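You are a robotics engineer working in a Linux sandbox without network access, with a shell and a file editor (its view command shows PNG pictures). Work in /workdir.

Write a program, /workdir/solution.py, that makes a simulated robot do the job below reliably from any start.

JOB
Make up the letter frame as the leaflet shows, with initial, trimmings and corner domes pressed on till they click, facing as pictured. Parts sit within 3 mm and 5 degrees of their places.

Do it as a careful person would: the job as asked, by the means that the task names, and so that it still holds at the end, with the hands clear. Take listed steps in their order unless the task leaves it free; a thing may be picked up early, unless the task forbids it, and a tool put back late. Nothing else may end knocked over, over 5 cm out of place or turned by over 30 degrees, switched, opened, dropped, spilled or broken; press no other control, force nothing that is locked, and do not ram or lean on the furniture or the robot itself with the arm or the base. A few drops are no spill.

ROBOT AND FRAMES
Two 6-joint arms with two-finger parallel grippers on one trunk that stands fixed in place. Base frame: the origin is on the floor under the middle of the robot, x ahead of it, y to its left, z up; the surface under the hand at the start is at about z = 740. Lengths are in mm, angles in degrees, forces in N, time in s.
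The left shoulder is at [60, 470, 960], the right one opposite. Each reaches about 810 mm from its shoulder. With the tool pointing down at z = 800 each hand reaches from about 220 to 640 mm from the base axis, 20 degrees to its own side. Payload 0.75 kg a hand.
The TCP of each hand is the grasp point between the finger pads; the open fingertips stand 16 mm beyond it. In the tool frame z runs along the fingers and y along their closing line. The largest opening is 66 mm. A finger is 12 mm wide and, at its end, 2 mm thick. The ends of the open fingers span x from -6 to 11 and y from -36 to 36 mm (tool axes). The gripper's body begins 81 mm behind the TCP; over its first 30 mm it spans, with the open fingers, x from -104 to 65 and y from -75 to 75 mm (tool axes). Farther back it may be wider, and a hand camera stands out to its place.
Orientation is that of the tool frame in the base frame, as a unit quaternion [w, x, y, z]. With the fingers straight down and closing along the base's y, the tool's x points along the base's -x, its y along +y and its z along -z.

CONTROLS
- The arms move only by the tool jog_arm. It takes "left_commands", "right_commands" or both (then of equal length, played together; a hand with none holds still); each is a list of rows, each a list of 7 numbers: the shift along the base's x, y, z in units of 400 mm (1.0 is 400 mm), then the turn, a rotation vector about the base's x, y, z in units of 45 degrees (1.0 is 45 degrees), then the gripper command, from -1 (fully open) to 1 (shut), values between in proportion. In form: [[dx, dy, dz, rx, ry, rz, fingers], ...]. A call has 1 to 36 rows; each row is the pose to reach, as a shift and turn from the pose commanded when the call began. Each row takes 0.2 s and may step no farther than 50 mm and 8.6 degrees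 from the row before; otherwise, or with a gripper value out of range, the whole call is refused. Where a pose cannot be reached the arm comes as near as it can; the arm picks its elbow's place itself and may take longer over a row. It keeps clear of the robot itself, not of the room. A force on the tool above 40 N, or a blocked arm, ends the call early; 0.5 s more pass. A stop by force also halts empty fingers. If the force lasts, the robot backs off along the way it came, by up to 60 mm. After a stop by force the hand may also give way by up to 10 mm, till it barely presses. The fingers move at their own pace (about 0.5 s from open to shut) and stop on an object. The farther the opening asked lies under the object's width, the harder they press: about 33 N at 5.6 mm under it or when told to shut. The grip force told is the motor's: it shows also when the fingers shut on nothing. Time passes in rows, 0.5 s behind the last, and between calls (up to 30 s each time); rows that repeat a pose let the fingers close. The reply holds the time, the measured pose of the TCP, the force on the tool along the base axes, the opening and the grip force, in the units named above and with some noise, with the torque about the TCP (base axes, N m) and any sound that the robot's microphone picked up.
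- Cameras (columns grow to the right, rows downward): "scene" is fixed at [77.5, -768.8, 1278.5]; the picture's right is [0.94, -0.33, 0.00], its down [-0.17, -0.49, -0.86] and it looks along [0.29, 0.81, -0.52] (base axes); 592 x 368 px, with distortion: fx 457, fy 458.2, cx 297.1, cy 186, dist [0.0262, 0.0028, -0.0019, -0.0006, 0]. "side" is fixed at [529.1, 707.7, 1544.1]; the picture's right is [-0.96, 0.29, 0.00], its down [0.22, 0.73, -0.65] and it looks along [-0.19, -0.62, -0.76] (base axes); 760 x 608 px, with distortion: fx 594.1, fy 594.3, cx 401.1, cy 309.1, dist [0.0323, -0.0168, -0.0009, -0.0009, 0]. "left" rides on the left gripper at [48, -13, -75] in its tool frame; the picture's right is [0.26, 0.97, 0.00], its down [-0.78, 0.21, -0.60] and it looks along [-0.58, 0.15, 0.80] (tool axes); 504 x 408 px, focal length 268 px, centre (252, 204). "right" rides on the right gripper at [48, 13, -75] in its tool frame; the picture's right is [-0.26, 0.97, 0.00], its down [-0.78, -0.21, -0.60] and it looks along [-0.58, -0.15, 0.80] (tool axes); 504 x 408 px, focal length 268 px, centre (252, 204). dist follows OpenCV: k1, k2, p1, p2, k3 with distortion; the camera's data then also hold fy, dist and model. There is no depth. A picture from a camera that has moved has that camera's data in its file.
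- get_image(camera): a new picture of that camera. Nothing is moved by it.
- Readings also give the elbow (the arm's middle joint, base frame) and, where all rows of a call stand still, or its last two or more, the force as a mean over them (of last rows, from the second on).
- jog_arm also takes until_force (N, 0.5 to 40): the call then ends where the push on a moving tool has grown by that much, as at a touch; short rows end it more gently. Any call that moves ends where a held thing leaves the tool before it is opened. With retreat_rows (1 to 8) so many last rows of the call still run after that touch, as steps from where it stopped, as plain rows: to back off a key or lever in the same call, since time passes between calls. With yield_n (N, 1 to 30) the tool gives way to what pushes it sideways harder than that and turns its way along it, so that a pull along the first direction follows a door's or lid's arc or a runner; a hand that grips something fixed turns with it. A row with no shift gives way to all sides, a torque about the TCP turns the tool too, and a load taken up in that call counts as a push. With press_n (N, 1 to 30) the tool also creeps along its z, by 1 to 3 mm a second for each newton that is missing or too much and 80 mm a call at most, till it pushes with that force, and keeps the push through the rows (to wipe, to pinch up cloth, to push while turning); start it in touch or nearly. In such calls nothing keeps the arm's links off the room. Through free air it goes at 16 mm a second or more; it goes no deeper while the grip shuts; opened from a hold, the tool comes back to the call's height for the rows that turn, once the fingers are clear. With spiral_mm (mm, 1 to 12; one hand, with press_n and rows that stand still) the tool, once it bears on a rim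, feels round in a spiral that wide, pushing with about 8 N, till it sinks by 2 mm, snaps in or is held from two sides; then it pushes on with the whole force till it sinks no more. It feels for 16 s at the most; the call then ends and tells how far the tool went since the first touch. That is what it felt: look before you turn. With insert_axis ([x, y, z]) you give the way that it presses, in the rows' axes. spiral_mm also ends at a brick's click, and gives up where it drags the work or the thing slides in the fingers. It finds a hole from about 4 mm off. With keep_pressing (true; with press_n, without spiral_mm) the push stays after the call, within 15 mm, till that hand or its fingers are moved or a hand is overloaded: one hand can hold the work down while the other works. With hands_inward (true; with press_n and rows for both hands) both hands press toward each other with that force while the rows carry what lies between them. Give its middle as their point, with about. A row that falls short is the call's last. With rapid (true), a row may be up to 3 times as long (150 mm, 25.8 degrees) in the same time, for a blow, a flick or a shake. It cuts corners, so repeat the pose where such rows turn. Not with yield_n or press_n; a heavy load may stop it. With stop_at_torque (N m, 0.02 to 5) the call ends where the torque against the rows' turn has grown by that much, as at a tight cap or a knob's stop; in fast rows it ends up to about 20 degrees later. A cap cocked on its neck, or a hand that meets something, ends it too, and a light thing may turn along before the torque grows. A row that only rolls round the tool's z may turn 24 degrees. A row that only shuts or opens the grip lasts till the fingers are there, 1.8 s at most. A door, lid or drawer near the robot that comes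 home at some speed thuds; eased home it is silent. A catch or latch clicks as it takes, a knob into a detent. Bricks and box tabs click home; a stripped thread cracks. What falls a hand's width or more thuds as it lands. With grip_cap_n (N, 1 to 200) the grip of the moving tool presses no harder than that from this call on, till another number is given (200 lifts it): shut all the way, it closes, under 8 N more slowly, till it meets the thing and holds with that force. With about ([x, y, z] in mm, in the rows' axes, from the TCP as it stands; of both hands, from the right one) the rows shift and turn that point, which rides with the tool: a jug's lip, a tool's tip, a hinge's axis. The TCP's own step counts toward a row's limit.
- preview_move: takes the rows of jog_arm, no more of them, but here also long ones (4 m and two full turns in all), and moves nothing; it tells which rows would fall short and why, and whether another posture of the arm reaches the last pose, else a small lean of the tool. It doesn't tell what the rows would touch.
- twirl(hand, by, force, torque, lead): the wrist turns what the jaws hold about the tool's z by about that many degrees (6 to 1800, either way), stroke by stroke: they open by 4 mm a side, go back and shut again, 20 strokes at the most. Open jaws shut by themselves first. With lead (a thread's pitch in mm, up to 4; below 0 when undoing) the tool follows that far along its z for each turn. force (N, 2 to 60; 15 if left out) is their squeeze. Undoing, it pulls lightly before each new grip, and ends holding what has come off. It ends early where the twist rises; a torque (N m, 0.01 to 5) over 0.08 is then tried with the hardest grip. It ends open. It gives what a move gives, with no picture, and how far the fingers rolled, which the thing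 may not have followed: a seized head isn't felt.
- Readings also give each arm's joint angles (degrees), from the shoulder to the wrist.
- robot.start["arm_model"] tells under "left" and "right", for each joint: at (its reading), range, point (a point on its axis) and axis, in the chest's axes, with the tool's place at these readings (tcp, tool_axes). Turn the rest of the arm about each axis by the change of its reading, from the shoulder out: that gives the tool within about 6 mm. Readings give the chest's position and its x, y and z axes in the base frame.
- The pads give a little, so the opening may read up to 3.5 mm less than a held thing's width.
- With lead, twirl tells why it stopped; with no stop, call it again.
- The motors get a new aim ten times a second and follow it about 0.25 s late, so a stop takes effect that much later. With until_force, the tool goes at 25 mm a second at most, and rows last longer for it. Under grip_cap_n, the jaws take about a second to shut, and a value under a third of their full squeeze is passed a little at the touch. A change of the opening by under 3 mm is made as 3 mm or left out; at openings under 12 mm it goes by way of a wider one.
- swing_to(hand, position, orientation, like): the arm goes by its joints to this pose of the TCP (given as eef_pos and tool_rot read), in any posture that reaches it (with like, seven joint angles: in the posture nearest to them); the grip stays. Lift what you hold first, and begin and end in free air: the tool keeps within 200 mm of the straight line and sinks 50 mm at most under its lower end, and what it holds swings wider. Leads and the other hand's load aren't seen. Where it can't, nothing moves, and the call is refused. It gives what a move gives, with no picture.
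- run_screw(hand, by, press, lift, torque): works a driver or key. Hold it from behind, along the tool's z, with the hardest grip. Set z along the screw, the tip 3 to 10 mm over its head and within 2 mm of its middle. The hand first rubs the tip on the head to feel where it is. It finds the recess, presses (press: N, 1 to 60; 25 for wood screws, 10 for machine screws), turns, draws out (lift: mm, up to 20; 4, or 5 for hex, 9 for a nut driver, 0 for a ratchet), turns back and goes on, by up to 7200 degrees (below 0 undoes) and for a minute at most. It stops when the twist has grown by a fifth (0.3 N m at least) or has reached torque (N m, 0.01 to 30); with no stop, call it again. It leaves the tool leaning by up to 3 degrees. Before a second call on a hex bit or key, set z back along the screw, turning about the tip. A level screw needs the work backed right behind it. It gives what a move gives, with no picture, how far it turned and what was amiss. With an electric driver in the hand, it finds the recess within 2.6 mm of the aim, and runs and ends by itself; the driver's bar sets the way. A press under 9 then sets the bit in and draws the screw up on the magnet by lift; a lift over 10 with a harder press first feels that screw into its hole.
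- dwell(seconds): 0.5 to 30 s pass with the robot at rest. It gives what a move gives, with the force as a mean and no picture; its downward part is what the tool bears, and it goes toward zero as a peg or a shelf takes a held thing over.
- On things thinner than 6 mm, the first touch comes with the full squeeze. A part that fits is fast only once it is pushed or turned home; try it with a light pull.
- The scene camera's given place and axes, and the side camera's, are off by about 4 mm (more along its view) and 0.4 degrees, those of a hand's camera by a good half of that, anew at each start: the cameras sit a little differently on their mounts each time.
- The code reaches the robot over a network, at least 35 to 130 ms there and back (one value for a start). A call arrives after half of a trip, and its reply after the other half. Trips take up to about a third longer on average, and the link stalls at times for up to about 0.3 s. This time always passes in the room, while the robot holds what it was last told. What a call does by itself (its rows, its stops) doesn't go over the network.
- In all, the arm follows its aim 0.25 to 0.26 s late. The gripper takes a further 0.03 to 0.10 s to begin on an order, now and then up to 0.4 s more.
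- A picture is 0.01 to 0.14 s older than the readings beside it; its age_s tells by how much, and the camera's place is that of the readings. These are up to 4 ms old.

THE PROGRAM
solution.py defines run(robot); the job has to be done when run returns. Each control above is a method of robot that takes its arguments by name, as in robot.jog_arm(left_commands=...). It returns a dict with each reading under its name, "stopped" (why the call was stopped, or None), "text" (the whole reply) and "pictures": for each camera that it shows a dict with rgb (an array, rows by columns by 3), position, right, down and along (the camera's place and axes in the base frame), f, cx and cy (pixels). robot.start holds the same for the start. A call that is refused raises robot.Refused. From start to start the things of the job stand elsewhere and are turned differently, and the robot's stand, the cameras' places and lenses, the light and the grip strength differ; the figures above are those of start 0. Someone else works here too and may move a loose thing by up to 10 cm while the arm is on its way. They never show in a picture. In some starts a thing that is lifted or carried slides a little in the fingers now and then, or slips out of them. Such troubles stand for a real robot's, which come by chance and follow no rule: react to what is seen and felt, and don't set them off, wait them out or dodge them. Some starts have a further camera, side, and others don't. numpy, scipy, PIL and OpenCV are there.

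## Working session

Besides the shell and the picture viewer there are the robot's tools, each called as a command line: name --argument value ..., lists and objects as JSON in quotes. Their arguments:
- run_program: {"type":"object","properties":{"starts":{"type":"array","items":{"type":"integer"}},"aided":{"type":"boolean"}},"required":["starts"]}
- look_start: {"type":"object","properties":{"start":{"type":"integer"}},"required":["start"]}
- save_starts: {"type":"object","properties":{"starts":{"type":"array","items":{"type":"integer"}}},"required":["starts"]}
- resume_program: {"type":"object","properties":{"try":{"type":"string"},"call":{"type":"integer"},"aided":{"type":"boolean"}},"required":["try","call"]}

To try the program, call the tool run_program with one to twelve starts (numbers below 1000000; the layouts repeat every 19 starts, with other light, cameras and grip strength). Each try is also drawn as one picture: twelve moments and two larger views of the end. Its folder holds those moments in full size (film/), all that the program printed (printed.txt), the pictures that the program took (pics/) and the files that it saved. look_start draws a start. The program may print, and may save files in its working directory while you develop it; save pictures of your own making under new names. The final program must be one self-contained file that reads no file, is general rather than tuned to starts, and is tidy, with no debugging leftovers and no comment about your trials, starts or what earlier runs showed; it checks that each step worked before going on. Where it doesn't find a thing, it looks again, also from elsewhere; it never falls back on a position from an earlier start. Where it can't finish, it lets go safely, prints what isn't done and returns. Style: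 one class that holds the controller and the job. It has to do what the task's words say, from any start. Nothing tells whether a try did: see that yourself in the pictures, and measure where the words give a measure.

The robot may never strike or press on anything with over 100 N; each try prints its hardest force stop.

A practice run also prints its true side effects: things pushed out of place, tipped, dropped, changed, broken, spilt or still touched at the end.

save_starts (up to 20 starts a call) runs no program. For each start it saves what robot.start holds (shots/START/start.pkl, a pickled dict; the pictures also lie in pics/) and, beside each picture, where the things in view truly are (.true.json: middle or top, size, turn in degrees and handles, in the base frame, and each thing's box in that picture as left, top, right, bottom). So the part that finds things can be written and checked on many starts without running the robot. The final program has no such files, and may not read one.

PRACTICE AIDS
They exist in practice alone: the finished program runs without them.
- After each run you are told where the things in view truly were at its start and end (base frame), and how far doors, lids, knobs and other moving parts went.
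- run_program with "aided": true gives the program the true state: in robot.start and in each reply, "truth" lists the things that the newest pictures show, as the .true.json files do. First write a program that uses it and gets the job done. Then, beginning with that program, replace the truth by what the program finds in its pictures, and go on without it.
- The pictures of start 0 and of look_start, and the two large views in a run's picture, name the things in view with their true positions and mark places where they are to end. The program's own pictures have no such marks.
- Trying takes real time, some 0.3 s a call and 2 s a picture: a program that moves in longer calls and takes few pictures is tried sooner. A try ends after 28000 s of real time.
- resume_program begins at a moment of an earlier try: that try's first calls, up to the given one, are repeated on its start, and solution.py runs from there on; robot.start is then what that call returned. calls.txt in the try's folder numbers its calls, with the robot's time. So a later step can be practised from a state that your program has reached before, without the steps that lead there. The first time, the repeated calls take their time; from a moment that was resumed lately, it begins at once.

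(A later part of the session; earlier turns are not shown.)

```bash
cd /workdir && ls && wc -l src/*.py && cat mk.sh && cat src/e15.py && cat src/dev.py
```

```text
ba.pkl
ba.py
base.py
beads.pkl
boards.pkl
cal0.pkl
dry.py
dv.py
e1.py
e2.py
e3.py
e4.py
e5.py
e6.py
errs.pkl
fly.pkl
geo.py
inst.py
kin.py
lib.py
mk.sh
mock.py
mock.txt
mont.py
p1.txt
p2.txt
pics
plans.py
recal.py
runs
sheet.py
shots
shp.py
shp0.pkl
shp1.pkl
shp2.pkl
shp2.py
shp3.pkl
solution.py
src
src_v1
src_v2
start0
t.png
t1.py
t10.py
t11.py
t12.py
t13.py
t14.py
t15.py
t16.py
t17.py
t18.py
t19.py
t2.py
t20.py
t21.py
t22.py
t23.py
t24.py
t25.py
t26.py
t27.py
t3.py
t30.py
t31.py
t32.py
t33.py
t34.py
t35.py
t36.py
t37.py
t38.py
t39.py
t4.py
t40.py
t41.py
t42.py
t43.py
t44.py
t45.py
t46.py
t47.py
t5.py
t6.py
t7.py
t8.py
t9.py
tr.py
tru.py
v
why.py
   199 src/a_head.py
   202 src/b_kit.py
   359 src/c_vision.py
   323 src/d_motion.py
    76 src/dev.py
    29 src/e10.py
     4 src/e11.py
     5 src/e12.py
    23 src/e13.py
    39 src/e14.py
    32 src/e15.py
    34 src/e7.py
     8 src/e8.py
    17 src/e9.py
   571 src/e_job.py
    95 src/x0.py
    55 src/x1.py
     4 src/z_run.py
  2075 total
#!/bin/bash
# mk.sh [experiment]: builds solution.py
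cd /workdir/src
if [ -z "$1" ]; then cat a_head.py b_kit.py c_vision.py d_motion.py e_job.py z_run.py > ../solution.py
else cat a_head.py b_kit.py c_vision.py d_motion.py $(ls e_job.py 2>/dev/null) dev.py $1 > ../solution.py; fi
cat a_head.py b_kit.py c_vision.py d_motion.py $(ls e_job.py 2>/dev/null) > ../lib.py
def drops(s,order,seed):
    s.survey(); s.allowed=8; s.TRIES=5; rng=np.random.default_rng(seed)
    for i in order:
        name,*pl=STEPS[i]; s.inject=rng; s.fit_part(name,flat(*pl))
    s.closeups()
def sprigs(s):
    s.survey(); part=[p for p in s.parts if p.kind.name=='leaf sprig'][0]; kind=part.kind; s.tag=kind.name
    G=[(0,u,t,1.) for u in (-6,-4) for t in (0,20,40,55)]+[(180,u,t,1.) for u in (0,-2) for t in (-10,-25)]+[(0,-4,t,2.5) for t in (20,40)]+[(0,-2,t,1.) for t in (55,40,20,0)]+[(0,-5,t,.7) for t in (30,45)]
    for hd,u,t,c in G:
        s.trace('=====','sprig',hd,u,t,c); kind.grips=[((u,0),14,[hd],[t],0)]; kind.clearance=c; part.bad_grips=[]; part.suspect=False
        try:
            if not s.inspect(part): s.survey(kind); continue
            if part.askew: kind.grips=[((-4,0),14,[0],[20],0)]
            g=s.grips_for(part); move=s.best_move(g,s.costs_at(g,part.pose,s.relief(part),14)); s.trace('plan',move.hand,move.cost)
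            if part.askew: move=s.plan(part,flat(59,-50,0,0))
            if move.cost>100: continue
            T=lambda: s.trace('true',[(np.array(x['centre']),x['yaw'],x['tilt']) for x in s.truth or [] if 'sprig' in x['name']])
            T()
            if not s.pick_up(part,move): continue
            T(); h=move.hand; s.check_hold(s.look(h)); pose=part.pose if move.rest is None else move.rest; r=s.set_lightly(pose)
            s.trace('down',r,s.bear_down(h,s.held.pose[:3,3],[(f,np.inf) for f in (8,11,14)],pose[2,3]-6)-pose[2,3]-r); s.check_hold(s.look(h)); s.let_go(h,26)
        except InterruptedError as e: s.trace('STOP',e); s.recover()
def run(robot):
    b=Dev(robot)
    try:
        b.prepare(); b.prepare=lambda:0; at=lambda x,y: norm(b.board[:2,3]-[x,y])
        if at(440,-30)<min(15,at(441,-19)): drops(b,range(12),1)
        elif at(441,-19)<15: sprigs(b)
        elif at(439,53)<9: drops(b,[12,13,14,15,16,17,18,19,2,3,5,6,10,11],2)
        else: b.do_job(); b.closeups()
    except Exception as e: OUT.append(traceback.format_exc()); print('CRASH',str(e)[:100])
    finally: b.save(); print('calls',b.robot.n,'pictures',len(b.log),'cpu',round(time.process_time()))


# ---- development wrapper
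import pickle, time, traceback
np.set_printoptions(precision=2,suppress=True,linewidth=220)
class Tap:
    def __init__(s,robot): s.r=robot; s.start=robot.start; s.Refused=robot.Refused; s.n=0; s.last=None
    def __getattr__(s,k):
        def f(**kw):
            s.n+=1; r=getattr(s.r,k)(**kw); s.last=r
            if k!='get_image':
                for ln in r['text'].split('\n'):
                    if not ln.startswith(('left','right','chest','time_s','stops so')): OUT.append(f'   >> {s.n} {ln[:200]}')
            return r
        return f
OUT=[]
def fmt(v):
    if isinstance(v,(float,np.floating)): return f'{v:.2f}'
    if isinstance(v,(tuple,list)): return '('+' '.join(map(fmt,v))+')'
    if isinstance(v,np.ndarray): return '['+' '.join(f'{x:.1f}' for x in v.ravel())+']'
    return str(v)
class Dev(FrameMaker):
    TRIES=7
    def __init__(s,robot): s.log=[]; s.tag=''; s.truth=None; s.pushes=None; super().__init__(Tap(robot))
    def trace(s,*v): OUT.append(f'{s.robot.n} '+' '.join(map(fmt,v)))
    def look(s,hand):
        import sys
        v=super().look(hand); r=s.robot.last; s.truth=r.get('truth'); v.n=s.robot.n; f=sys._getframe(1); tag=f.f_code.co_name
        while f.f_code.co_name in ('look_at','close_view','<listcomp>'): f=f.f_back; tag=f.f_code.co_name
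        s.log.append(dict(n=s.robot.n,tag=tag,name=s.tag,hand=hand,q=s.readings(hand),now={k:v for k,v in s.now.items() if k.startswith(hand)},err=s.errors[hand].copy(),board=s.board.copy(),w=s.now[hand+'_gripper_width'],truth=s.truth,green=s.green[hand],focal=v.focal,
                          held=s.held and (s.held.part.kind.name,s.held.pose.copy()),parts=[(p.kind.name,None if p.pose is None else p.pose.copy(),p.done) for p in s.parts],tray=s.tray,riser=s.riser))
        return v
    inject=None; fails=0; allowed=2
    def play(s,hand,path,opening=None,**k):
        import sys
        if s.inject is not None and s.held and sys._getframe(2).f_code.co_name=='set_on_pegs' and sys._getframe(1).f_code.co_name=='travel':
            rng,s.inject=s.inject,None; P=(inverse(s.board)@s.tool(hand,path)@s.held.pose)[:,:2,3]; over=np.nonzero((abs(P)<[130,105]).all(1))[0]
            i=int(rng.choice(over if len(over) else len(path))); i=max(min(i,len(path)-3)-2,0)
            super().play(hand,path[:i+1]); super().play(hand,path[i:i+4],s.held.width+14); super().play(hand,[s.aim[hand]]*2); super().play(hand,[s.aim[hand]]*5,0)
            raise InterruptedError('injected drop')
        try: super().play(hand,path,opening,**k)
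        finally:
            if s.pushes is not None: s.pushes.append((*(spot_of(s.tool(hand),s.pp)-s.p0),s.now[hand+'_ft_force'][2]))
    def bear_down(s,hand,point,forces,floor):
        s.pp=point; s.p0=spot_of(s.tool(hand),point); s.pushes=[]
        try: return super().bear_down(hand,point,forces,floor)
        finally: s.trace('   push',' '.join(f'{p[2]:.1f}/{p[3]:.0f}' for p in s.pushes),'side',np.array(s.pushes[-1][:2])); s.pushes=None
    def tell(s,name):
        key=name.split()[-1]; s.trace('truth',[(np.array(x['centre']),x['yaw'],x['tilt']) for x in s.truth or [] if key in x['name'] and abs(x['centre'][1]-s.board[1,3])<160 and abs(x['centre'][0]-s.board[0,3])<140])
    def inspect(s,part):
        sus=part.suspect; r=super().inspect(part)
        if sus or part.askew or not r: s.tell(part.kind.name)
        return r
    def fit_part(s,name,place):
        s.tag=name; s.trace('=====',name,place[:2,3],'cpu',round(time.process_time()))
        try: super().fit_part(name,place)
        except Exception as e:
            s.trace('FAILED',e); print('FAILED',name,str(e)[:80]); s.fails+=1
            if not isinstance(e,RuntimeError): OUT.append(traceback.format_exc())
            if s.fails>s.allowed: raise
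            if s.held: s.recover()
    def share_out(s,chart,sought):
        r=super().share_out(chart,sought); s.trace('survey',r,[(p.kind.name[:7],None if p.pose is None else np.r_[p.pose[:2,3],yaw_of(p.pose)].round()) for p in s.parts if not p.done]); return r
    def closeups(s):
        s.tag='end'
        for u,v in ((0,-47),(-60,10),(60,0)): s.look_at(moved(s.board,circle(30,10,u,v)),150)
        s.look_at(moved(s.board,circle(100,10)),300); s.withdraw()
    def prepare(s):
        super().prepare()
        for h in HANDS:
            M=[project(Record(pose=camera_pose(h,x.joints,s.errors[h]),**vars(x)),moved(s.board,PEGS)[x.numbers])-x.pixels for x in s.sightings if x.hand==h]
            s.trace(h,len(M),'rms',float(np.sqrt((np.vstack(M)**2).mean())),s.errors[h][:12],s.errors[h][24:])
        s.trace('board',s.board[:3,3],yaw_of(s.board))
    def save(s):
        open('trace.txt','w').write('\n'.join(OUT)+'\n')
        pickle.dump(dict(log=s.log,errors=s.errors,board=s.board,sight=s.sightings,start=s.robot.start.get('truth')),open('log.pkl','wb'))
```

```bash
cd /workdir && cat src/a_head.py src/b_kit.py
```

```text
"""Makes up the rose letter frame with two soft arms and their hand cameras.

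The arms are first calibrated on the pegs of the board. Each part is then found by its colour,
measured by fitting its outline, gripped, measured again in the fingers, set on its peg and
pressed home. Lengths are in mm, angles in degrees, forces in N; poses are 4 x 4 matrices.
"""
from itertools import product
from types import SimpleNamespace as Record

import cv2
import numpy as np
from scipy.optimize import least_squares
from scipy.spatial import ConvexHull
from scipy.spatial.transform import Rotation


# ---------------------------------------------------------------- geometry

def turn(axis, degrees):
    """Pose(s) turned about the x, y or z axis (0, 1, 2)."""
    angle = np.radians(degrees)
    pose = np.broadcast_to(np.eye(4), np.shape(angle) + (4, 4)).copy()
    i, j = (axis + 1) % 3, (axis + 2) % 3
    pose[..., i, i] = pose[..., j, j] = np.cos(angle)
    pose[..., j, i], pose[..., i, j] = np.sin(angle), -np.sin(angle)
    return pose


def shift(x=0., y=0., z=0.):
    """Pose(s) moved without a turn."""
    offset = np.stack(np.broadcast_arrays(x, y, z), -1)
    pose = np.broadcast_to(np.eye(4), offset.shape[:-1] + (4, 4)).copy()
    pose[..., :3, 3] = offset
    return pose


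def screw(step):
    """Pose from a shift and a rotation vector, six numbers in all."""
    pose = shift(*step[:3])
    pose[:3, :3] = cv2.Rodrigues(np.radians(np.array(step[3:], float)))[0]
    return pose


def rotation_between(start, end):
    """Rotation vector, in the outer axes, that turns one pose into the other."""
    matrix = end[..., :3, :3] @ np.swapaxes(start[..., :3, :3], -1, -2)
    return Rotation.from_matrix(matrix).as_rotvec(degrees=True)


def moved(pose, points):
    return points @ np.swapaxes(pose[..., :3, :3], -1, -2) + pose[..., None, :3, 3]


def spot_of(pose, point):
    return pose[..., :3, :3] @ np.array(point, float) + pose[..., :3, 3]


def flat(x, y, z, yaw):
    return shift(x, y, z) @ turn(2, yaw)


def yaw_of(pose):
    return np.degrees(np.arctan2(pose[..., 1, 0], pose[..., 0, 0]))


def slope_of(pose):
    return np.degrees(np.arccos(np.clip(pose[..., 2, 2], -1, 1)))


def wrapped(degrees, period=360):
    return (degrees + period / 2) % period - period / 2


inverse = np.linalg.inv
norm = np.linalg.norm


# ---------------------------------------------------------------- the robot

HANDS = ('left', 'right')
SIDE = {'left': 1, 'right': -1}
SHOULDER = {'left': np.array([60., 470, 960]), 'right': np.array([60., -470, 960])}
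JOINT_SIGNS = {'left': np.array([-1, 1, 1, -1, 1, -1]), 'right': np.ones(6)}
ELBOW_OFFSET, LINK, WRIST_TO_TCP = 59.55, 300., 199.7
STIFFNESS = np.array([6e3, 6e3, 7e3, 2e3, 2e3, 2e3])    # N mm for each degree of lag
FULL_OPENING = 66.
JOINT_CEILING = np.array([175, 69.9, 178, 175, 126, 175])
TOUCH_GIVE = .2    # how far the fingertips seem to sink into what they touch
PINCH = np.array([4., 0., 12.])    # the spot between the pads that holds a part, in tool axes
OPEN_TIPS = np.array([[3.3, 33, 16.5], [3.3, -33, 16.5]])
CAMERA_MOUNT = {hand: shift(48, -13 * SIDE[hand], -75) @ turn(2, 90 - 15 * SIDE[hand])
                @ turn(0, -36.47) for hand in HANDS}
# Spread of an arm's unknowns: each joint's offset, sag and run-out; the camera's shift and turn.
ERROR_SPREAD = np.repeat([3., 3., .6, 2.2, 5., .3], [6, 6, 12, 2, 1, 3])


def joint_frames(hand, joints):
    """Frames of the six joints and, last, of the tool."""
    waist = shift(*SHOULDER[hand]) @ turn(2, joints[..., 0])
    upper = waist @ turn(1, joints[..., 1])
    fore = upper @ shift(ELBOW_OFFSET, 0, LINK) @ turn(1, joints[..., 2])
    roll = fore @ shift(z=LINK) @ turn(2, joints[..., 3])
    wrist = roll @ turn(1, joints[..., 4])
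    spin = wrist @ turn(2, joints[..., 5])
    return waist, upper, fore, roll, wrist, spin, spin @ shift(z=WRIST_TO_TCP)


def forward(hand, joints):
    return joint_frames(hand, joints)[-1]


def jacobian(hand, joints, point=(0, 0, 0)):
    """Shift (per radian) and turn of a tool point with each joint."""
    *frames, tool = joint_frames(hand, joints)
    tip = spot_of(tool, point)
    axes = [frame[..., :3, axis] for frame, axis in zip(frames, (2, 1, 1, 2, 1, 2))]
    return np.stack([np.concatenate([np.cross(axis, tip - frame[..., :3, 3]), axis], -1)
                     for frame, axis in zip(frames, axes)], -1)


def arm_joints(hand, wrist):
    """Waist, shoulder and elbow for a place of the wrist; a stretched arm if out of reach."""
    x, y, z = np.moveaxis(wrist - SHOULDER[hand], -1, 0)
    upper, radius = np.hypot(LINK, ELBOW_OFFSET), np.hypot(x, y)
    span = np.clip(np.hypot(radius, z), 10, upper + LINK - 1e-3)
    line = np.arctan2(radius, z)
    shoulder = line - np.arccos((upper ** 2 + span ** 2 - LINK ** 2) / (2 * upper * span))
    shoulder = shoulder - np.arctan2(ELBOW_OFFSET, LINK)
    forearm = line + np.arccos((LINK ** 2 + span ** 2 - upper ** 2) / (2 * LINK * span))
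    return np.degrees(np.stack([np.arctan2(y, x), shoulder, forearm - shoulder], -1))


def backward(hand, pose):
    arm = arm_joints(hand, pose[..., :3, 3] - WRIST_TO_TCP * pose[..., :3, 2])
    rest = turn(1, -arm[..., 1] - arm[..., 2]) @ turn(2, -arm[..., 0]) @ pose
    wrist = [np.arctan2(rest[..., 1, 2], rest[..., 0, 2]), np.radians(slope_of(rest)),
             np.arctan2(rest[..., 2, 1], -rest[..., 2, 0])]
    return np.concatenate([arm, np.degrees(np.stack(wrist, -1))], -1)


def joint_error(hand, joints, errors):
    """How far the joints truly lie from their readings."""
    offset, sag, sine, cosine = errors[:24].reshape(4, 6)
    load, angles = jacobian(hand, joints)[..., 2, :] / 1000, np.radians(joints)
    return offset + sag * load + sine * np.sin(angles) + cosine * np.cos(angles)


def camera_mount(hand, errors):
    return CAMERA_MOUNT[hand] @ screw(errors[24:])


def camera_pose(hand, joints, errors):
    return forward(hand, joints + joint_error(hand, joints, errors)) @ camera_mount(hand, errors)


def play_of_joints(hand, joints):
    """Middle and half width of the band in which friction holds a joint off its command."""
    friction = np.zeros_like(joints) + [.17, .3, .3, .22, .22, .22]
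    friction[..., 1] += .0016 * abs(jacobian(hand, joints)[..., 2, 1])
    return friction * [0, -1, 0, 0, 0, 0] - [0, .45, .25, .03, .17, .03], friction


def strain(joints):
    """Cost of a posture; over 100 it is past a joint's limit or has a straight wrist."""
    value = np.concatenate([joints[..., [1]], -joints[..., [2, 4]], abs(joints[..., 3:])], -1)
    easy, limit = np.array([[54, -40, -36, 110, 105, 140], [68.5, -17, -14, 155, 121, 167]])
    share = np.maximum(value - easy, 0) / (limit - easy)
    return (2 * share ** 2 + np.where(share < 1.09, 6 * share ** 12, 100 * share)).sum(-1)


def pointing(heading, tilt):
    """Tool pose about the pinch: fingers tilted from straight down toward a heading."""
    return turn(2, heading) @ turn(1, 180 - np.asarray(tilt, float)) @ shift(*-PINCH)


def pinch_frame(tool):
    """Level axes at a tool's pinch: x along its heading, y along the fingers' closing line."""
    return flat(*spot_of(tool, PINCH), yaw_of(tool @ turn(2, 90)) - 90)


def tip_drop(tilt):
    """How far the lowest corner of the fingertips lies under the pinch."""
    return 4.5 * np.cos(np.radians(tilt)) + np.sin(np.radians(tilt)) * np.where(tilt > 0, 4.2, -5.6)


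def finger_points(opening, side):
    """Points on one finger, from its tip up to its carriage, in tool axes."""
    depths = np.array([0, 4, 9, 15, 22, 30, 42, 57.])
    blade = [(8.2 + .255 * d - across * (9.8 + .385 * d), opening / 2 + out * (1.5 + .3 * d), 16.5 - d)
             for d, across, out in product(depths, (0, .5, 1), (0, 1))]
    carriage = list(product((-10, 31.5), opening / 2 + np.array([0, 15, 30]), (-42, -62)))
    return np.array(blade + carriage) * [1, side, 1]


def hand_points(hand, opening):
    """Points on the fingers, the gripper's body, the block on its back and the camera."""
    body = [*product((-34, 34), (-75, -38, 0, 38, 75), (-81, -111)), *product((-104, -70), (-32, 32), (-95, -140))]
    camera = [(x, y - 13 * SIDE[hand], z) for x, z in ((55, -69), (65, -83), (41, -80)) for y in (-11, 0, 11)]
    return np.vstack([finger_points(opening, 1), finger_points(opening, -1), body, camera])


# ---------------------------------------------------------------- the kit
# Board axes: u to the right and v away from the robot, from the middle of its top face.
# A part's axes are those of the board once it faces as pictured, from the middle of its underside.

def circle(radius, z, u=0., v=0., count=24):
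    angles = np.arange(count) * 2 * np.pi / count
    return np.c_[u + radius * np.cos(angles), v + radius * np.sin(angles), z + 0 * angles]


def lathe(*profile, u=0., v=0.):
    return np.vstack([circle(radius, z, u, v) for radius, z in profile])


def ball(radius, z, v=0.):
    return lathe(*[(radius * np.cos(a), z + radius * np.sin(a)) for a in np.radians(range(-60, 90, 20))], v=v)


def level_loop(corners, z):
    return np.c_[np.array(corners, float), np.full(len(corners), z)]


def prism(corners, low, high):
    return np.vstack([level_loop(corners, low), level_loop(corners, high)])


def oblong(left, right, half_width):
    return [(left, -half_width), (right, -half_width), (right, half_width), (left, half_width)]


def shape_of(solids, sheets=(), marks=(), tops=()):
    """Convex solids and thin sheets make up the silhouette; marks (loops) and tops (solids) lie on it."""
    return Record(solids=list(solids), sheets=list(sheets), marks=list(marks), tops=list(tops), edges=None)


def rose_shape(radii, heights, bud):
    rim = circle(np.array(radii), np.array(heights), count=len(radii))
    return shape_of([lathe((7.5, 0), (7.5, 8)), lathe(*bud, u=-.5)], [rim])


def moulding_shape(length, lap):
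    """A strip with a hole in each half-lapped end; lap gives the heights of those ends."""
    end = length / 2
    steps = np.linspace(22 - end, end - 22, 5)
    body = [prism(oblong(left, right, 11), 0, 12) for left, right in zip(steps, steps[1:])]
    laps = [prism(oblong(side * end, side * (end - 22), 11), *lap) for side in (1, -1)]
    top = end if lap[1] == 12 else end - 22
    holes = [circle(2.8, lap[1], side * (end - 11)) for side in (1, -1)]
    return shape_of(body + laps, marks=[level_loop(oblong(-top, top, 11), 12)] + holes)


LARGE_ROSE = rose_shape(
    [16.6, 15.8, 15.5, 16.3, 16.4, 16.3, 16.6, 16.6, 15, 12.8, 14.6, 15.2, 15.8, 16.1, 16.3, 16.1, 15.3, 13.8, 13.6, 15,
     16.5, 17.6, 18.4, 19, 18.7, 18, 16.1, 15.4, 15.7, 15.7, 15.5, 15.2, 15.1, 14.3, 14, 16.1, 17.2, 17.9, 17.9, 17.3],
    [13.4, 13.1, 11.8, 10.8, 10.9, 12.5, 14.4, 14.9, 13.9, 12.6, 12.4, 13.3, 13.8, 13.5, 12.9, 12.7, 12.5, 11.9, 11.3, 11.4,
     11.5, 11.7, 12.5, 13.1, 13, 12.9, 12.4, 11.9, 12.8, 14.2, 15.1, 15.2, 15.2, 14.5, 12.3, 11.1, 12.6, 14.2, 14.4, 13.7],
    [(12, 17.3), (5, 21)])
MEDIUM_ROSE = rose_shape(
    [14.4, 15.7, 16.4, 16.4, 16, 15.6, 14.7, 14.8, 16, 16.2, 15.7, 14.7, 13.9, 13.3, 12.2, 12.9, 14.3, 15.3, 16.2, 17,
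     17.1, 16.3, 14.9, 12.8, 13.4, 15.4, 16.9, 17.1, 16.6, 16.3, 16.1, 14.7, 13.9, 15.2, 16, 16.3, 16.4, 16.2, 15.2, 13.9],
    [11.1, 11.7, 12.5, 12.9, 12.9, 13, 12.5, 11.1, 11.1, 11.7, 11.9, 11.9, 11.9, 12.1, 11.8, 10.7, 10.6, 11.5, 12.5, 13.3,
     13.8, 13.8, 13.4, 12.6, 11.6, 11.4, 12.1, 12.9, 13.6, 14, 13.9, 13, 11.7, 11.9, 12.5, 12.6, 12.5, 12.3, 12, 11.6],
    [(9.3, 18), (3, 19.5)])
SMALL_ROSE = rose_shape(
    [12.2, 10.9, 12.4, 13.5, 13.9, 13.7, 13.5, 13.4, 13, 11.9, 10.5, 11.7, 13.2, 14.1, 14.3, 14, 13.4, 12.7, 11.9, 12.2,
     13.2, 13.7, 13.9, 13.8, 13.3, 12.4, 13.6, 14.1, 13.8, 13.9, 14.1, 14, 13.7, 12.3, 11.9, 12.9, 13.2, 13.3, 13.3, 13],
    [12.2, 11.8, 11.3, 11.3, 11.3, 11.6, 12.4, 13, 12.7, 11.7, 10.9, 11.1, 12, 12.9, 13.3, 13.6, 13.6, 13.6, 13.2, 12.4,
     12, 12.2, 12.5, 12.6, 12.4, 12, 11.5, 11.6, 11.6, 11.3, 11.4, 12, 12.4, 11.9, 11, 10.9, 11, 11.2, 11.6, 12],
    [(10, 15.5), (6, 18.5)])
LEAF = np.array([(2, 5.1, 9.4), (5.6, 12.3, 10.3), (10.2, 15.3, 11.1), (16.7, 16.6, 11.9), (21.9, 17.1, 12.5),
                 (19.5, 10.3, 11.6), (16.5, 5.5, 11.4), (19.9, 4.5, 13.2)])
SPRIG = shape_of([lathe((7.4, 0), (7.4, 9)), ball(5.7, 12.2)],
                 [np.vstack([LEAF, (27.4, 0, 14.7), LEAF[::-1] * [1, -1, 1]])], tops=[ball(5.7, 12.2)])
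WING, *PEARLS = [np.c_[loop, 9.8 + .32 * np.array(loop)[:, 0]] for loop in [
    [(3, 5.3), (5.3, 10.1), (9.7, 12.8), (13.7, 14.3), (17.3, 14.2), (19.3, 12.2), (19.3, 9.4), (17.6, 5.8), (13.7, 2.8),
     (8.4, -.4), (11.6, -3.8), (14.1, -7.4), (13.9, -10.6), (11.5, -12.2), (8, -11.4), (4.3, -9), (3.1, -6.1)],
    *[circle(1.1, 0, u, v)[:, :2] for u, v in ((12.4, 11.1), (15.8, 11.6), (16.3, 8), (10.9, -9))]]]
BUTTERFLY = shape_of([lathe((7.3, 0), (7.3, 9)), np.vstack([ball(2.3, 11.1, 12.5), ball(1.5, 11.1, -10.1)])],
                     [WING, WING * [-1, 1, 1]], [loop * [side, 1, 1] for loop in [WING] + PEARLS for side in (1, -1)])
BEAD_TOP = 11.8
BEAD = shape_of([lathe((8.7, 0), (8.8, 10.3), (7.6, BEAD_TOP))])
DOME = shape_of([lathe((8, 0), (8, 8), (7, 10.5), (4.1, 12.2), (1, 13))])
CARD = shape_of([prism(oblong(-29, 29, 42), 0, 4)], marks=[circle(2.4, 4, -15, v) for v in (22, -22)])
K_ARM = np.array([(-7.4, 0), (-1.6, 0), (23.7, 34), (5, 34), (-7.4, 17)])
INITIAL = shape_of([prism(part, 0, 12) for part in (oblong(-23.7, -7.4, 34), K_ARM, K_ARM * [1, -1])])
LETTER_PRINTS = """
|                     |                     |    .....            |
|    .+++             |                     |    .###+.    .++.   |
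|    .##+             |                     |     +##+      ++.   |
|    .##+             |     ......+++.      |     .##+      +.    |
|    .##+             |    ...    .+#++     |      ###.    .+     |
|    .##+             |    ..      +###.    |      +##+    +.     |
|    .##+             |            .###.    |      +##+   .+      |
|    .##+             |            .###.    |      .###.  +.      |
|    .##+     .+..    |            .###.    |      .###. .+       |
|    .##+     .+.     |            .###.    |       +##+ ..       |
|    .##+     ..      |      ......+###.    |       .###++        |
|    .##+    ..       |    .+++.   .###.    |       .+###.        |
|    .##+   ..        |   .##+.    .###.    |        +##+         |
|    .##+  .++        |   +##+     .###.    |        .##.         |
|    .##+..+##.       |  .###+     .###+    |         #+          |
|    .###+..##+.      |  .###+     .###+    |         +.          |
|    .##+.  .##+      |  .###+     .###+    |        ..           |
|    .+#+    +##.     |   +###.    .###+    |        +.           |
|    .##+    .##+     |   .+##+.....+##+.   |  .    ..            |
|    .##+     +##+    |    ..++..   .....   |  +.  ..             |
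|    .+#+.    +##+.   |                     |  .+++.              |
|     ....    .....   |                     |                     |
|                     |                     |                     |"""    # in cells of 0.5 mm
LETTERS = {letter: np.float32([[' .+#'.index(cell) for cell in row.split('|')[column]]
                               for row in LETTER_PRINTS.splitlines()[1:]]) for column, letter in enumerate('kay', 1)}


def kind_of(name, shape, tint, leeway, grips, **traits):
    """A sort of part. A grip is a spot (u, v), its width, its headings, its tilts and a toll.

    The tint is its colour against the board's green, within a leeway. It looks the same after a
    turn by its period, is gripped with the fingertips so far over its underside (clearance), with
    at most this squeeze, and is pressed at one of its crowns. The pegs that take it stand so high;
    it may go on to them leaning about the x axis of its hinge.
    """
    corners = np.vstack(shape.solids + shape.sheets)
    usual = dict(period=360, clearance=2., squeeze=22, clicks=True, peg=7, letter=None, leans=[0], hinge=np.eye(4),
                 crowns=[(0, 0, corners[:, 2].max())], size=2 * norm(corners[:, :2], axis=1).max())
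    return Record(name=name, shape=shape, corners=corners, tint=np.array(tint), leeway=np.array(leeway),
                  grips=grips, **{**usual, **traits})


ALL_ROUND, TILTS = range(0, 360, 10), range(-25, 66, 5)


def round_kind(name, shape, width, tint, leeway, **traits):
    return kind_of(name, shape, tint, leeway, [((0, 0), width, ALL_ROUND, TILTS, 0)], **traits)


def moulding_kind(name, length, lap):
    grips = [((share * length, 0), 21.5, (0, 180), TILTS, 0) for share in (-.38, -.3, -.2, -.1, 0, .1, .2, .3, .38)]
    return kind_of(name, moulding_shape(length, lap), (.115, .57, .03), (.035, .045, .4), grips,
                   period=180, squeeze=30, clicks=False, peg=19 - lap[0], leans=range(-28, 29, 4),
                   hinge=shift(z=lap[0]), crowns=[(side * (length / 2 - 30), 0, 12) for side in (1, -1)])


KINDS = {kind.name: kind for kind in [
    kind_of('card', CARD, (.615, -.335, -.15), (.08, .15, .35),
            [((0, v), 57.5, (90, 270), TILTS, 0) for v in range(-30, 31, 15)], clearance=-1., squeeze=12, clicks=False,
            peg=11, leans=range(0, 13, 4), hinge=flat(-15, 0, 0, -90), crowns=[(-15, 10, 4), (-15, -10, 4)]),
    kind_of('initial', INITIAL, (.53, .215, -.54), (.12, .1, .35), [((-10.5, 0), 25.5, (90, 270), TILTS, 0)],
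            squeeze=30, leans=range(0, 17, 4), hinge=flat(-15, 0, 0, -90), crowns=[(-15, 0, 12)]),
    moulding_kind('long moulding', 230, (0, 6)),
    moulding_kind('short moulding', 180, (6, 12)),
    kind_of('butterfly', BUTTERFLY, (.71, -.39, -.5), (.1, .25, .35),
            [((0, 1.5), 25.5, (0, 180), TILTS, 0), ((0, 1.5), 37, (90, 270), TILTS, 2),
             ((2.5, 1), 38, (130, 310), TILTS, 12), ((-2.5, 1), 38, (50, 230), TILTS, 12)], crowns=[(0, 0, 13)]),
    kind_of('leaf sprig', SPRIG, (-.075, -.105, -.31), (.05, .08, .3),
            [((-3.5, 0), 14, [0], range(15, 61, 5), 0), ((-3.9, -1), 14, [15], range(30, 61, 5), 4),
             ((-3.9, 1), 14, [-15], range(30, 61, 5), 4)], clearance=1.),
    round_kind('small rose', SMALL_ROSE, 21.5, (-.28, .445, -.67), (.15, .08, .5)),
    round_kind('medium rose', MEDIUM_ROSE, 23.5, (.6, .575, -.6), (.17, .08, .5)),
    round_kind('large rose', LARGE_ROSE, 27, (.28, .24, -.25), (.07, .12, .4)),
    round_kind('blue bead', BEAD, 17, (-.085, .735, -.08), (.08, .08, .35), squeeze=30, letter='y'),
    round_kind('white bead', BEAD, 17, (.2, .475, .22), (.06, .08, .25), squeeze=30, letter='a'),
    round_kind('yellow bead', BEAD, 17, (.33, -.05, .04), (.09, .3, .2), squeeze=30, letter='k'),
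    round_kind('corner dome', DOME, 15, (.45, -.25, -.62), (.1, .25, .4), squeeze=30, period=0, leans=(0, 5, 10))]}

# The leaflet's steps: each part's place (u, v, height, turn) on the board.
STEPS = [('card', 0, 18, 0, 0), ('initial', 0, 18, 4, 0),
         ('yellow bead', -30, -47, 0, 0), ('white bead', 0, -47, 0, 0), ('blue bead', 30, -47, 0, 0),
         ('large rose', 67, 43, 0, 0), ('small rose', 50, 8, 0, 0), ('medium rose', 74, -19, 0, 0),
         ('small rose', -52, -4, 0, 0), ('large rose', -67, -43, 0, 0),
         ('butterfly', -62, 40, 0, 0), ('leaf sprig', 59, -50, 0, 0),
         ('long moulding', 0, 79, 0, 0), ('long moulding', 0, -79, 0, 0),
         ('short moulding', -104, 0, 0, 90), ('short moulding', 104, 0, 0, 90),
         *[('corner dome', u, v, 12, 0) for v in (79, -79) for u in (-104, 104)]]
TABLE_TOP, TRAY_FLOOR, BOARD_TOP, RISER_TOP = 740., 744., 748., 750.
BOARD_SIZE = (230, 180)
PEGS = np.array([(u, v, 4) for _, u, v, _, _ in STEPS[2:12]] + [(-15, 40, 5.9), (-15, -4, 5.9)])    # their middles
PINS = [(u, v) for _, u, v, _, _ in STEPS[-4:]]
TRAY = kind_of('tray', shape_of([prism(oblong(-115, 115, 125), 0, 0)]), (.245, .585, -.76), (.05, .06, .35), [],
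               period=180)
TRAY_RIM = shape_of([prism(oblong(-126, 126, 136), 0, 9)])
RISER = shape_of([prism(oblong(-20, 20, 32), -10, -2)])
BOARD = shape_of([prism(oblong(-115, 115, 90), -8, 0)])
HOLDERS = shape_of([prism(np.sign(pin) * np.array(oblong(88, 134, 23)) + [0, 1.08 * pin[1]], -8, -1) for pin in PINS])
PIN_IN_HOLE = shape_of([lathe((3.2, 0), (3.2, .05)), lathe((2.5, 0), (2.5, 6), (1.5, 7))])
BACKGROUNDS = np.array([(0, 0, 0), (.165, .505, -.15), TRAY.tint])    # tints of board, table and tray
CARRY_HEIGHT = 44    # over the board; clears everything that lies on the table
MAP_CORNER, MAP_SIZE = np.array([150., -700.]), np.array([640, 1400])


def peg_shape(u, v, height, radius=2.):
    return shape_of([lathe((radius, 0), (radius, height - radius), (.3 * radius, height), u=u, v=v)])


def joined(shapes, poses):
    return shape_of(*[[moved(pose, piece) for shape, pose in zip(shapes, poses) for piece in getattr(shape, sort)]
                      for sort in ('solids', 'sheets', 'marks', 'tops')])


NEARBY = shift([0, 1.5, -1.5, 0, 0], [0, 0, 0, 1.5, -1.5])    # where a fit is started from
# Offsets, along and across the hand's heading, at which a hole is felt for.
SEARCH = [(0, 0), (1.7, 0), (-1.7, 0), (.5, 1.7), (.5, -1.7), (3.4, 0), (-3.4, 0)]
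```

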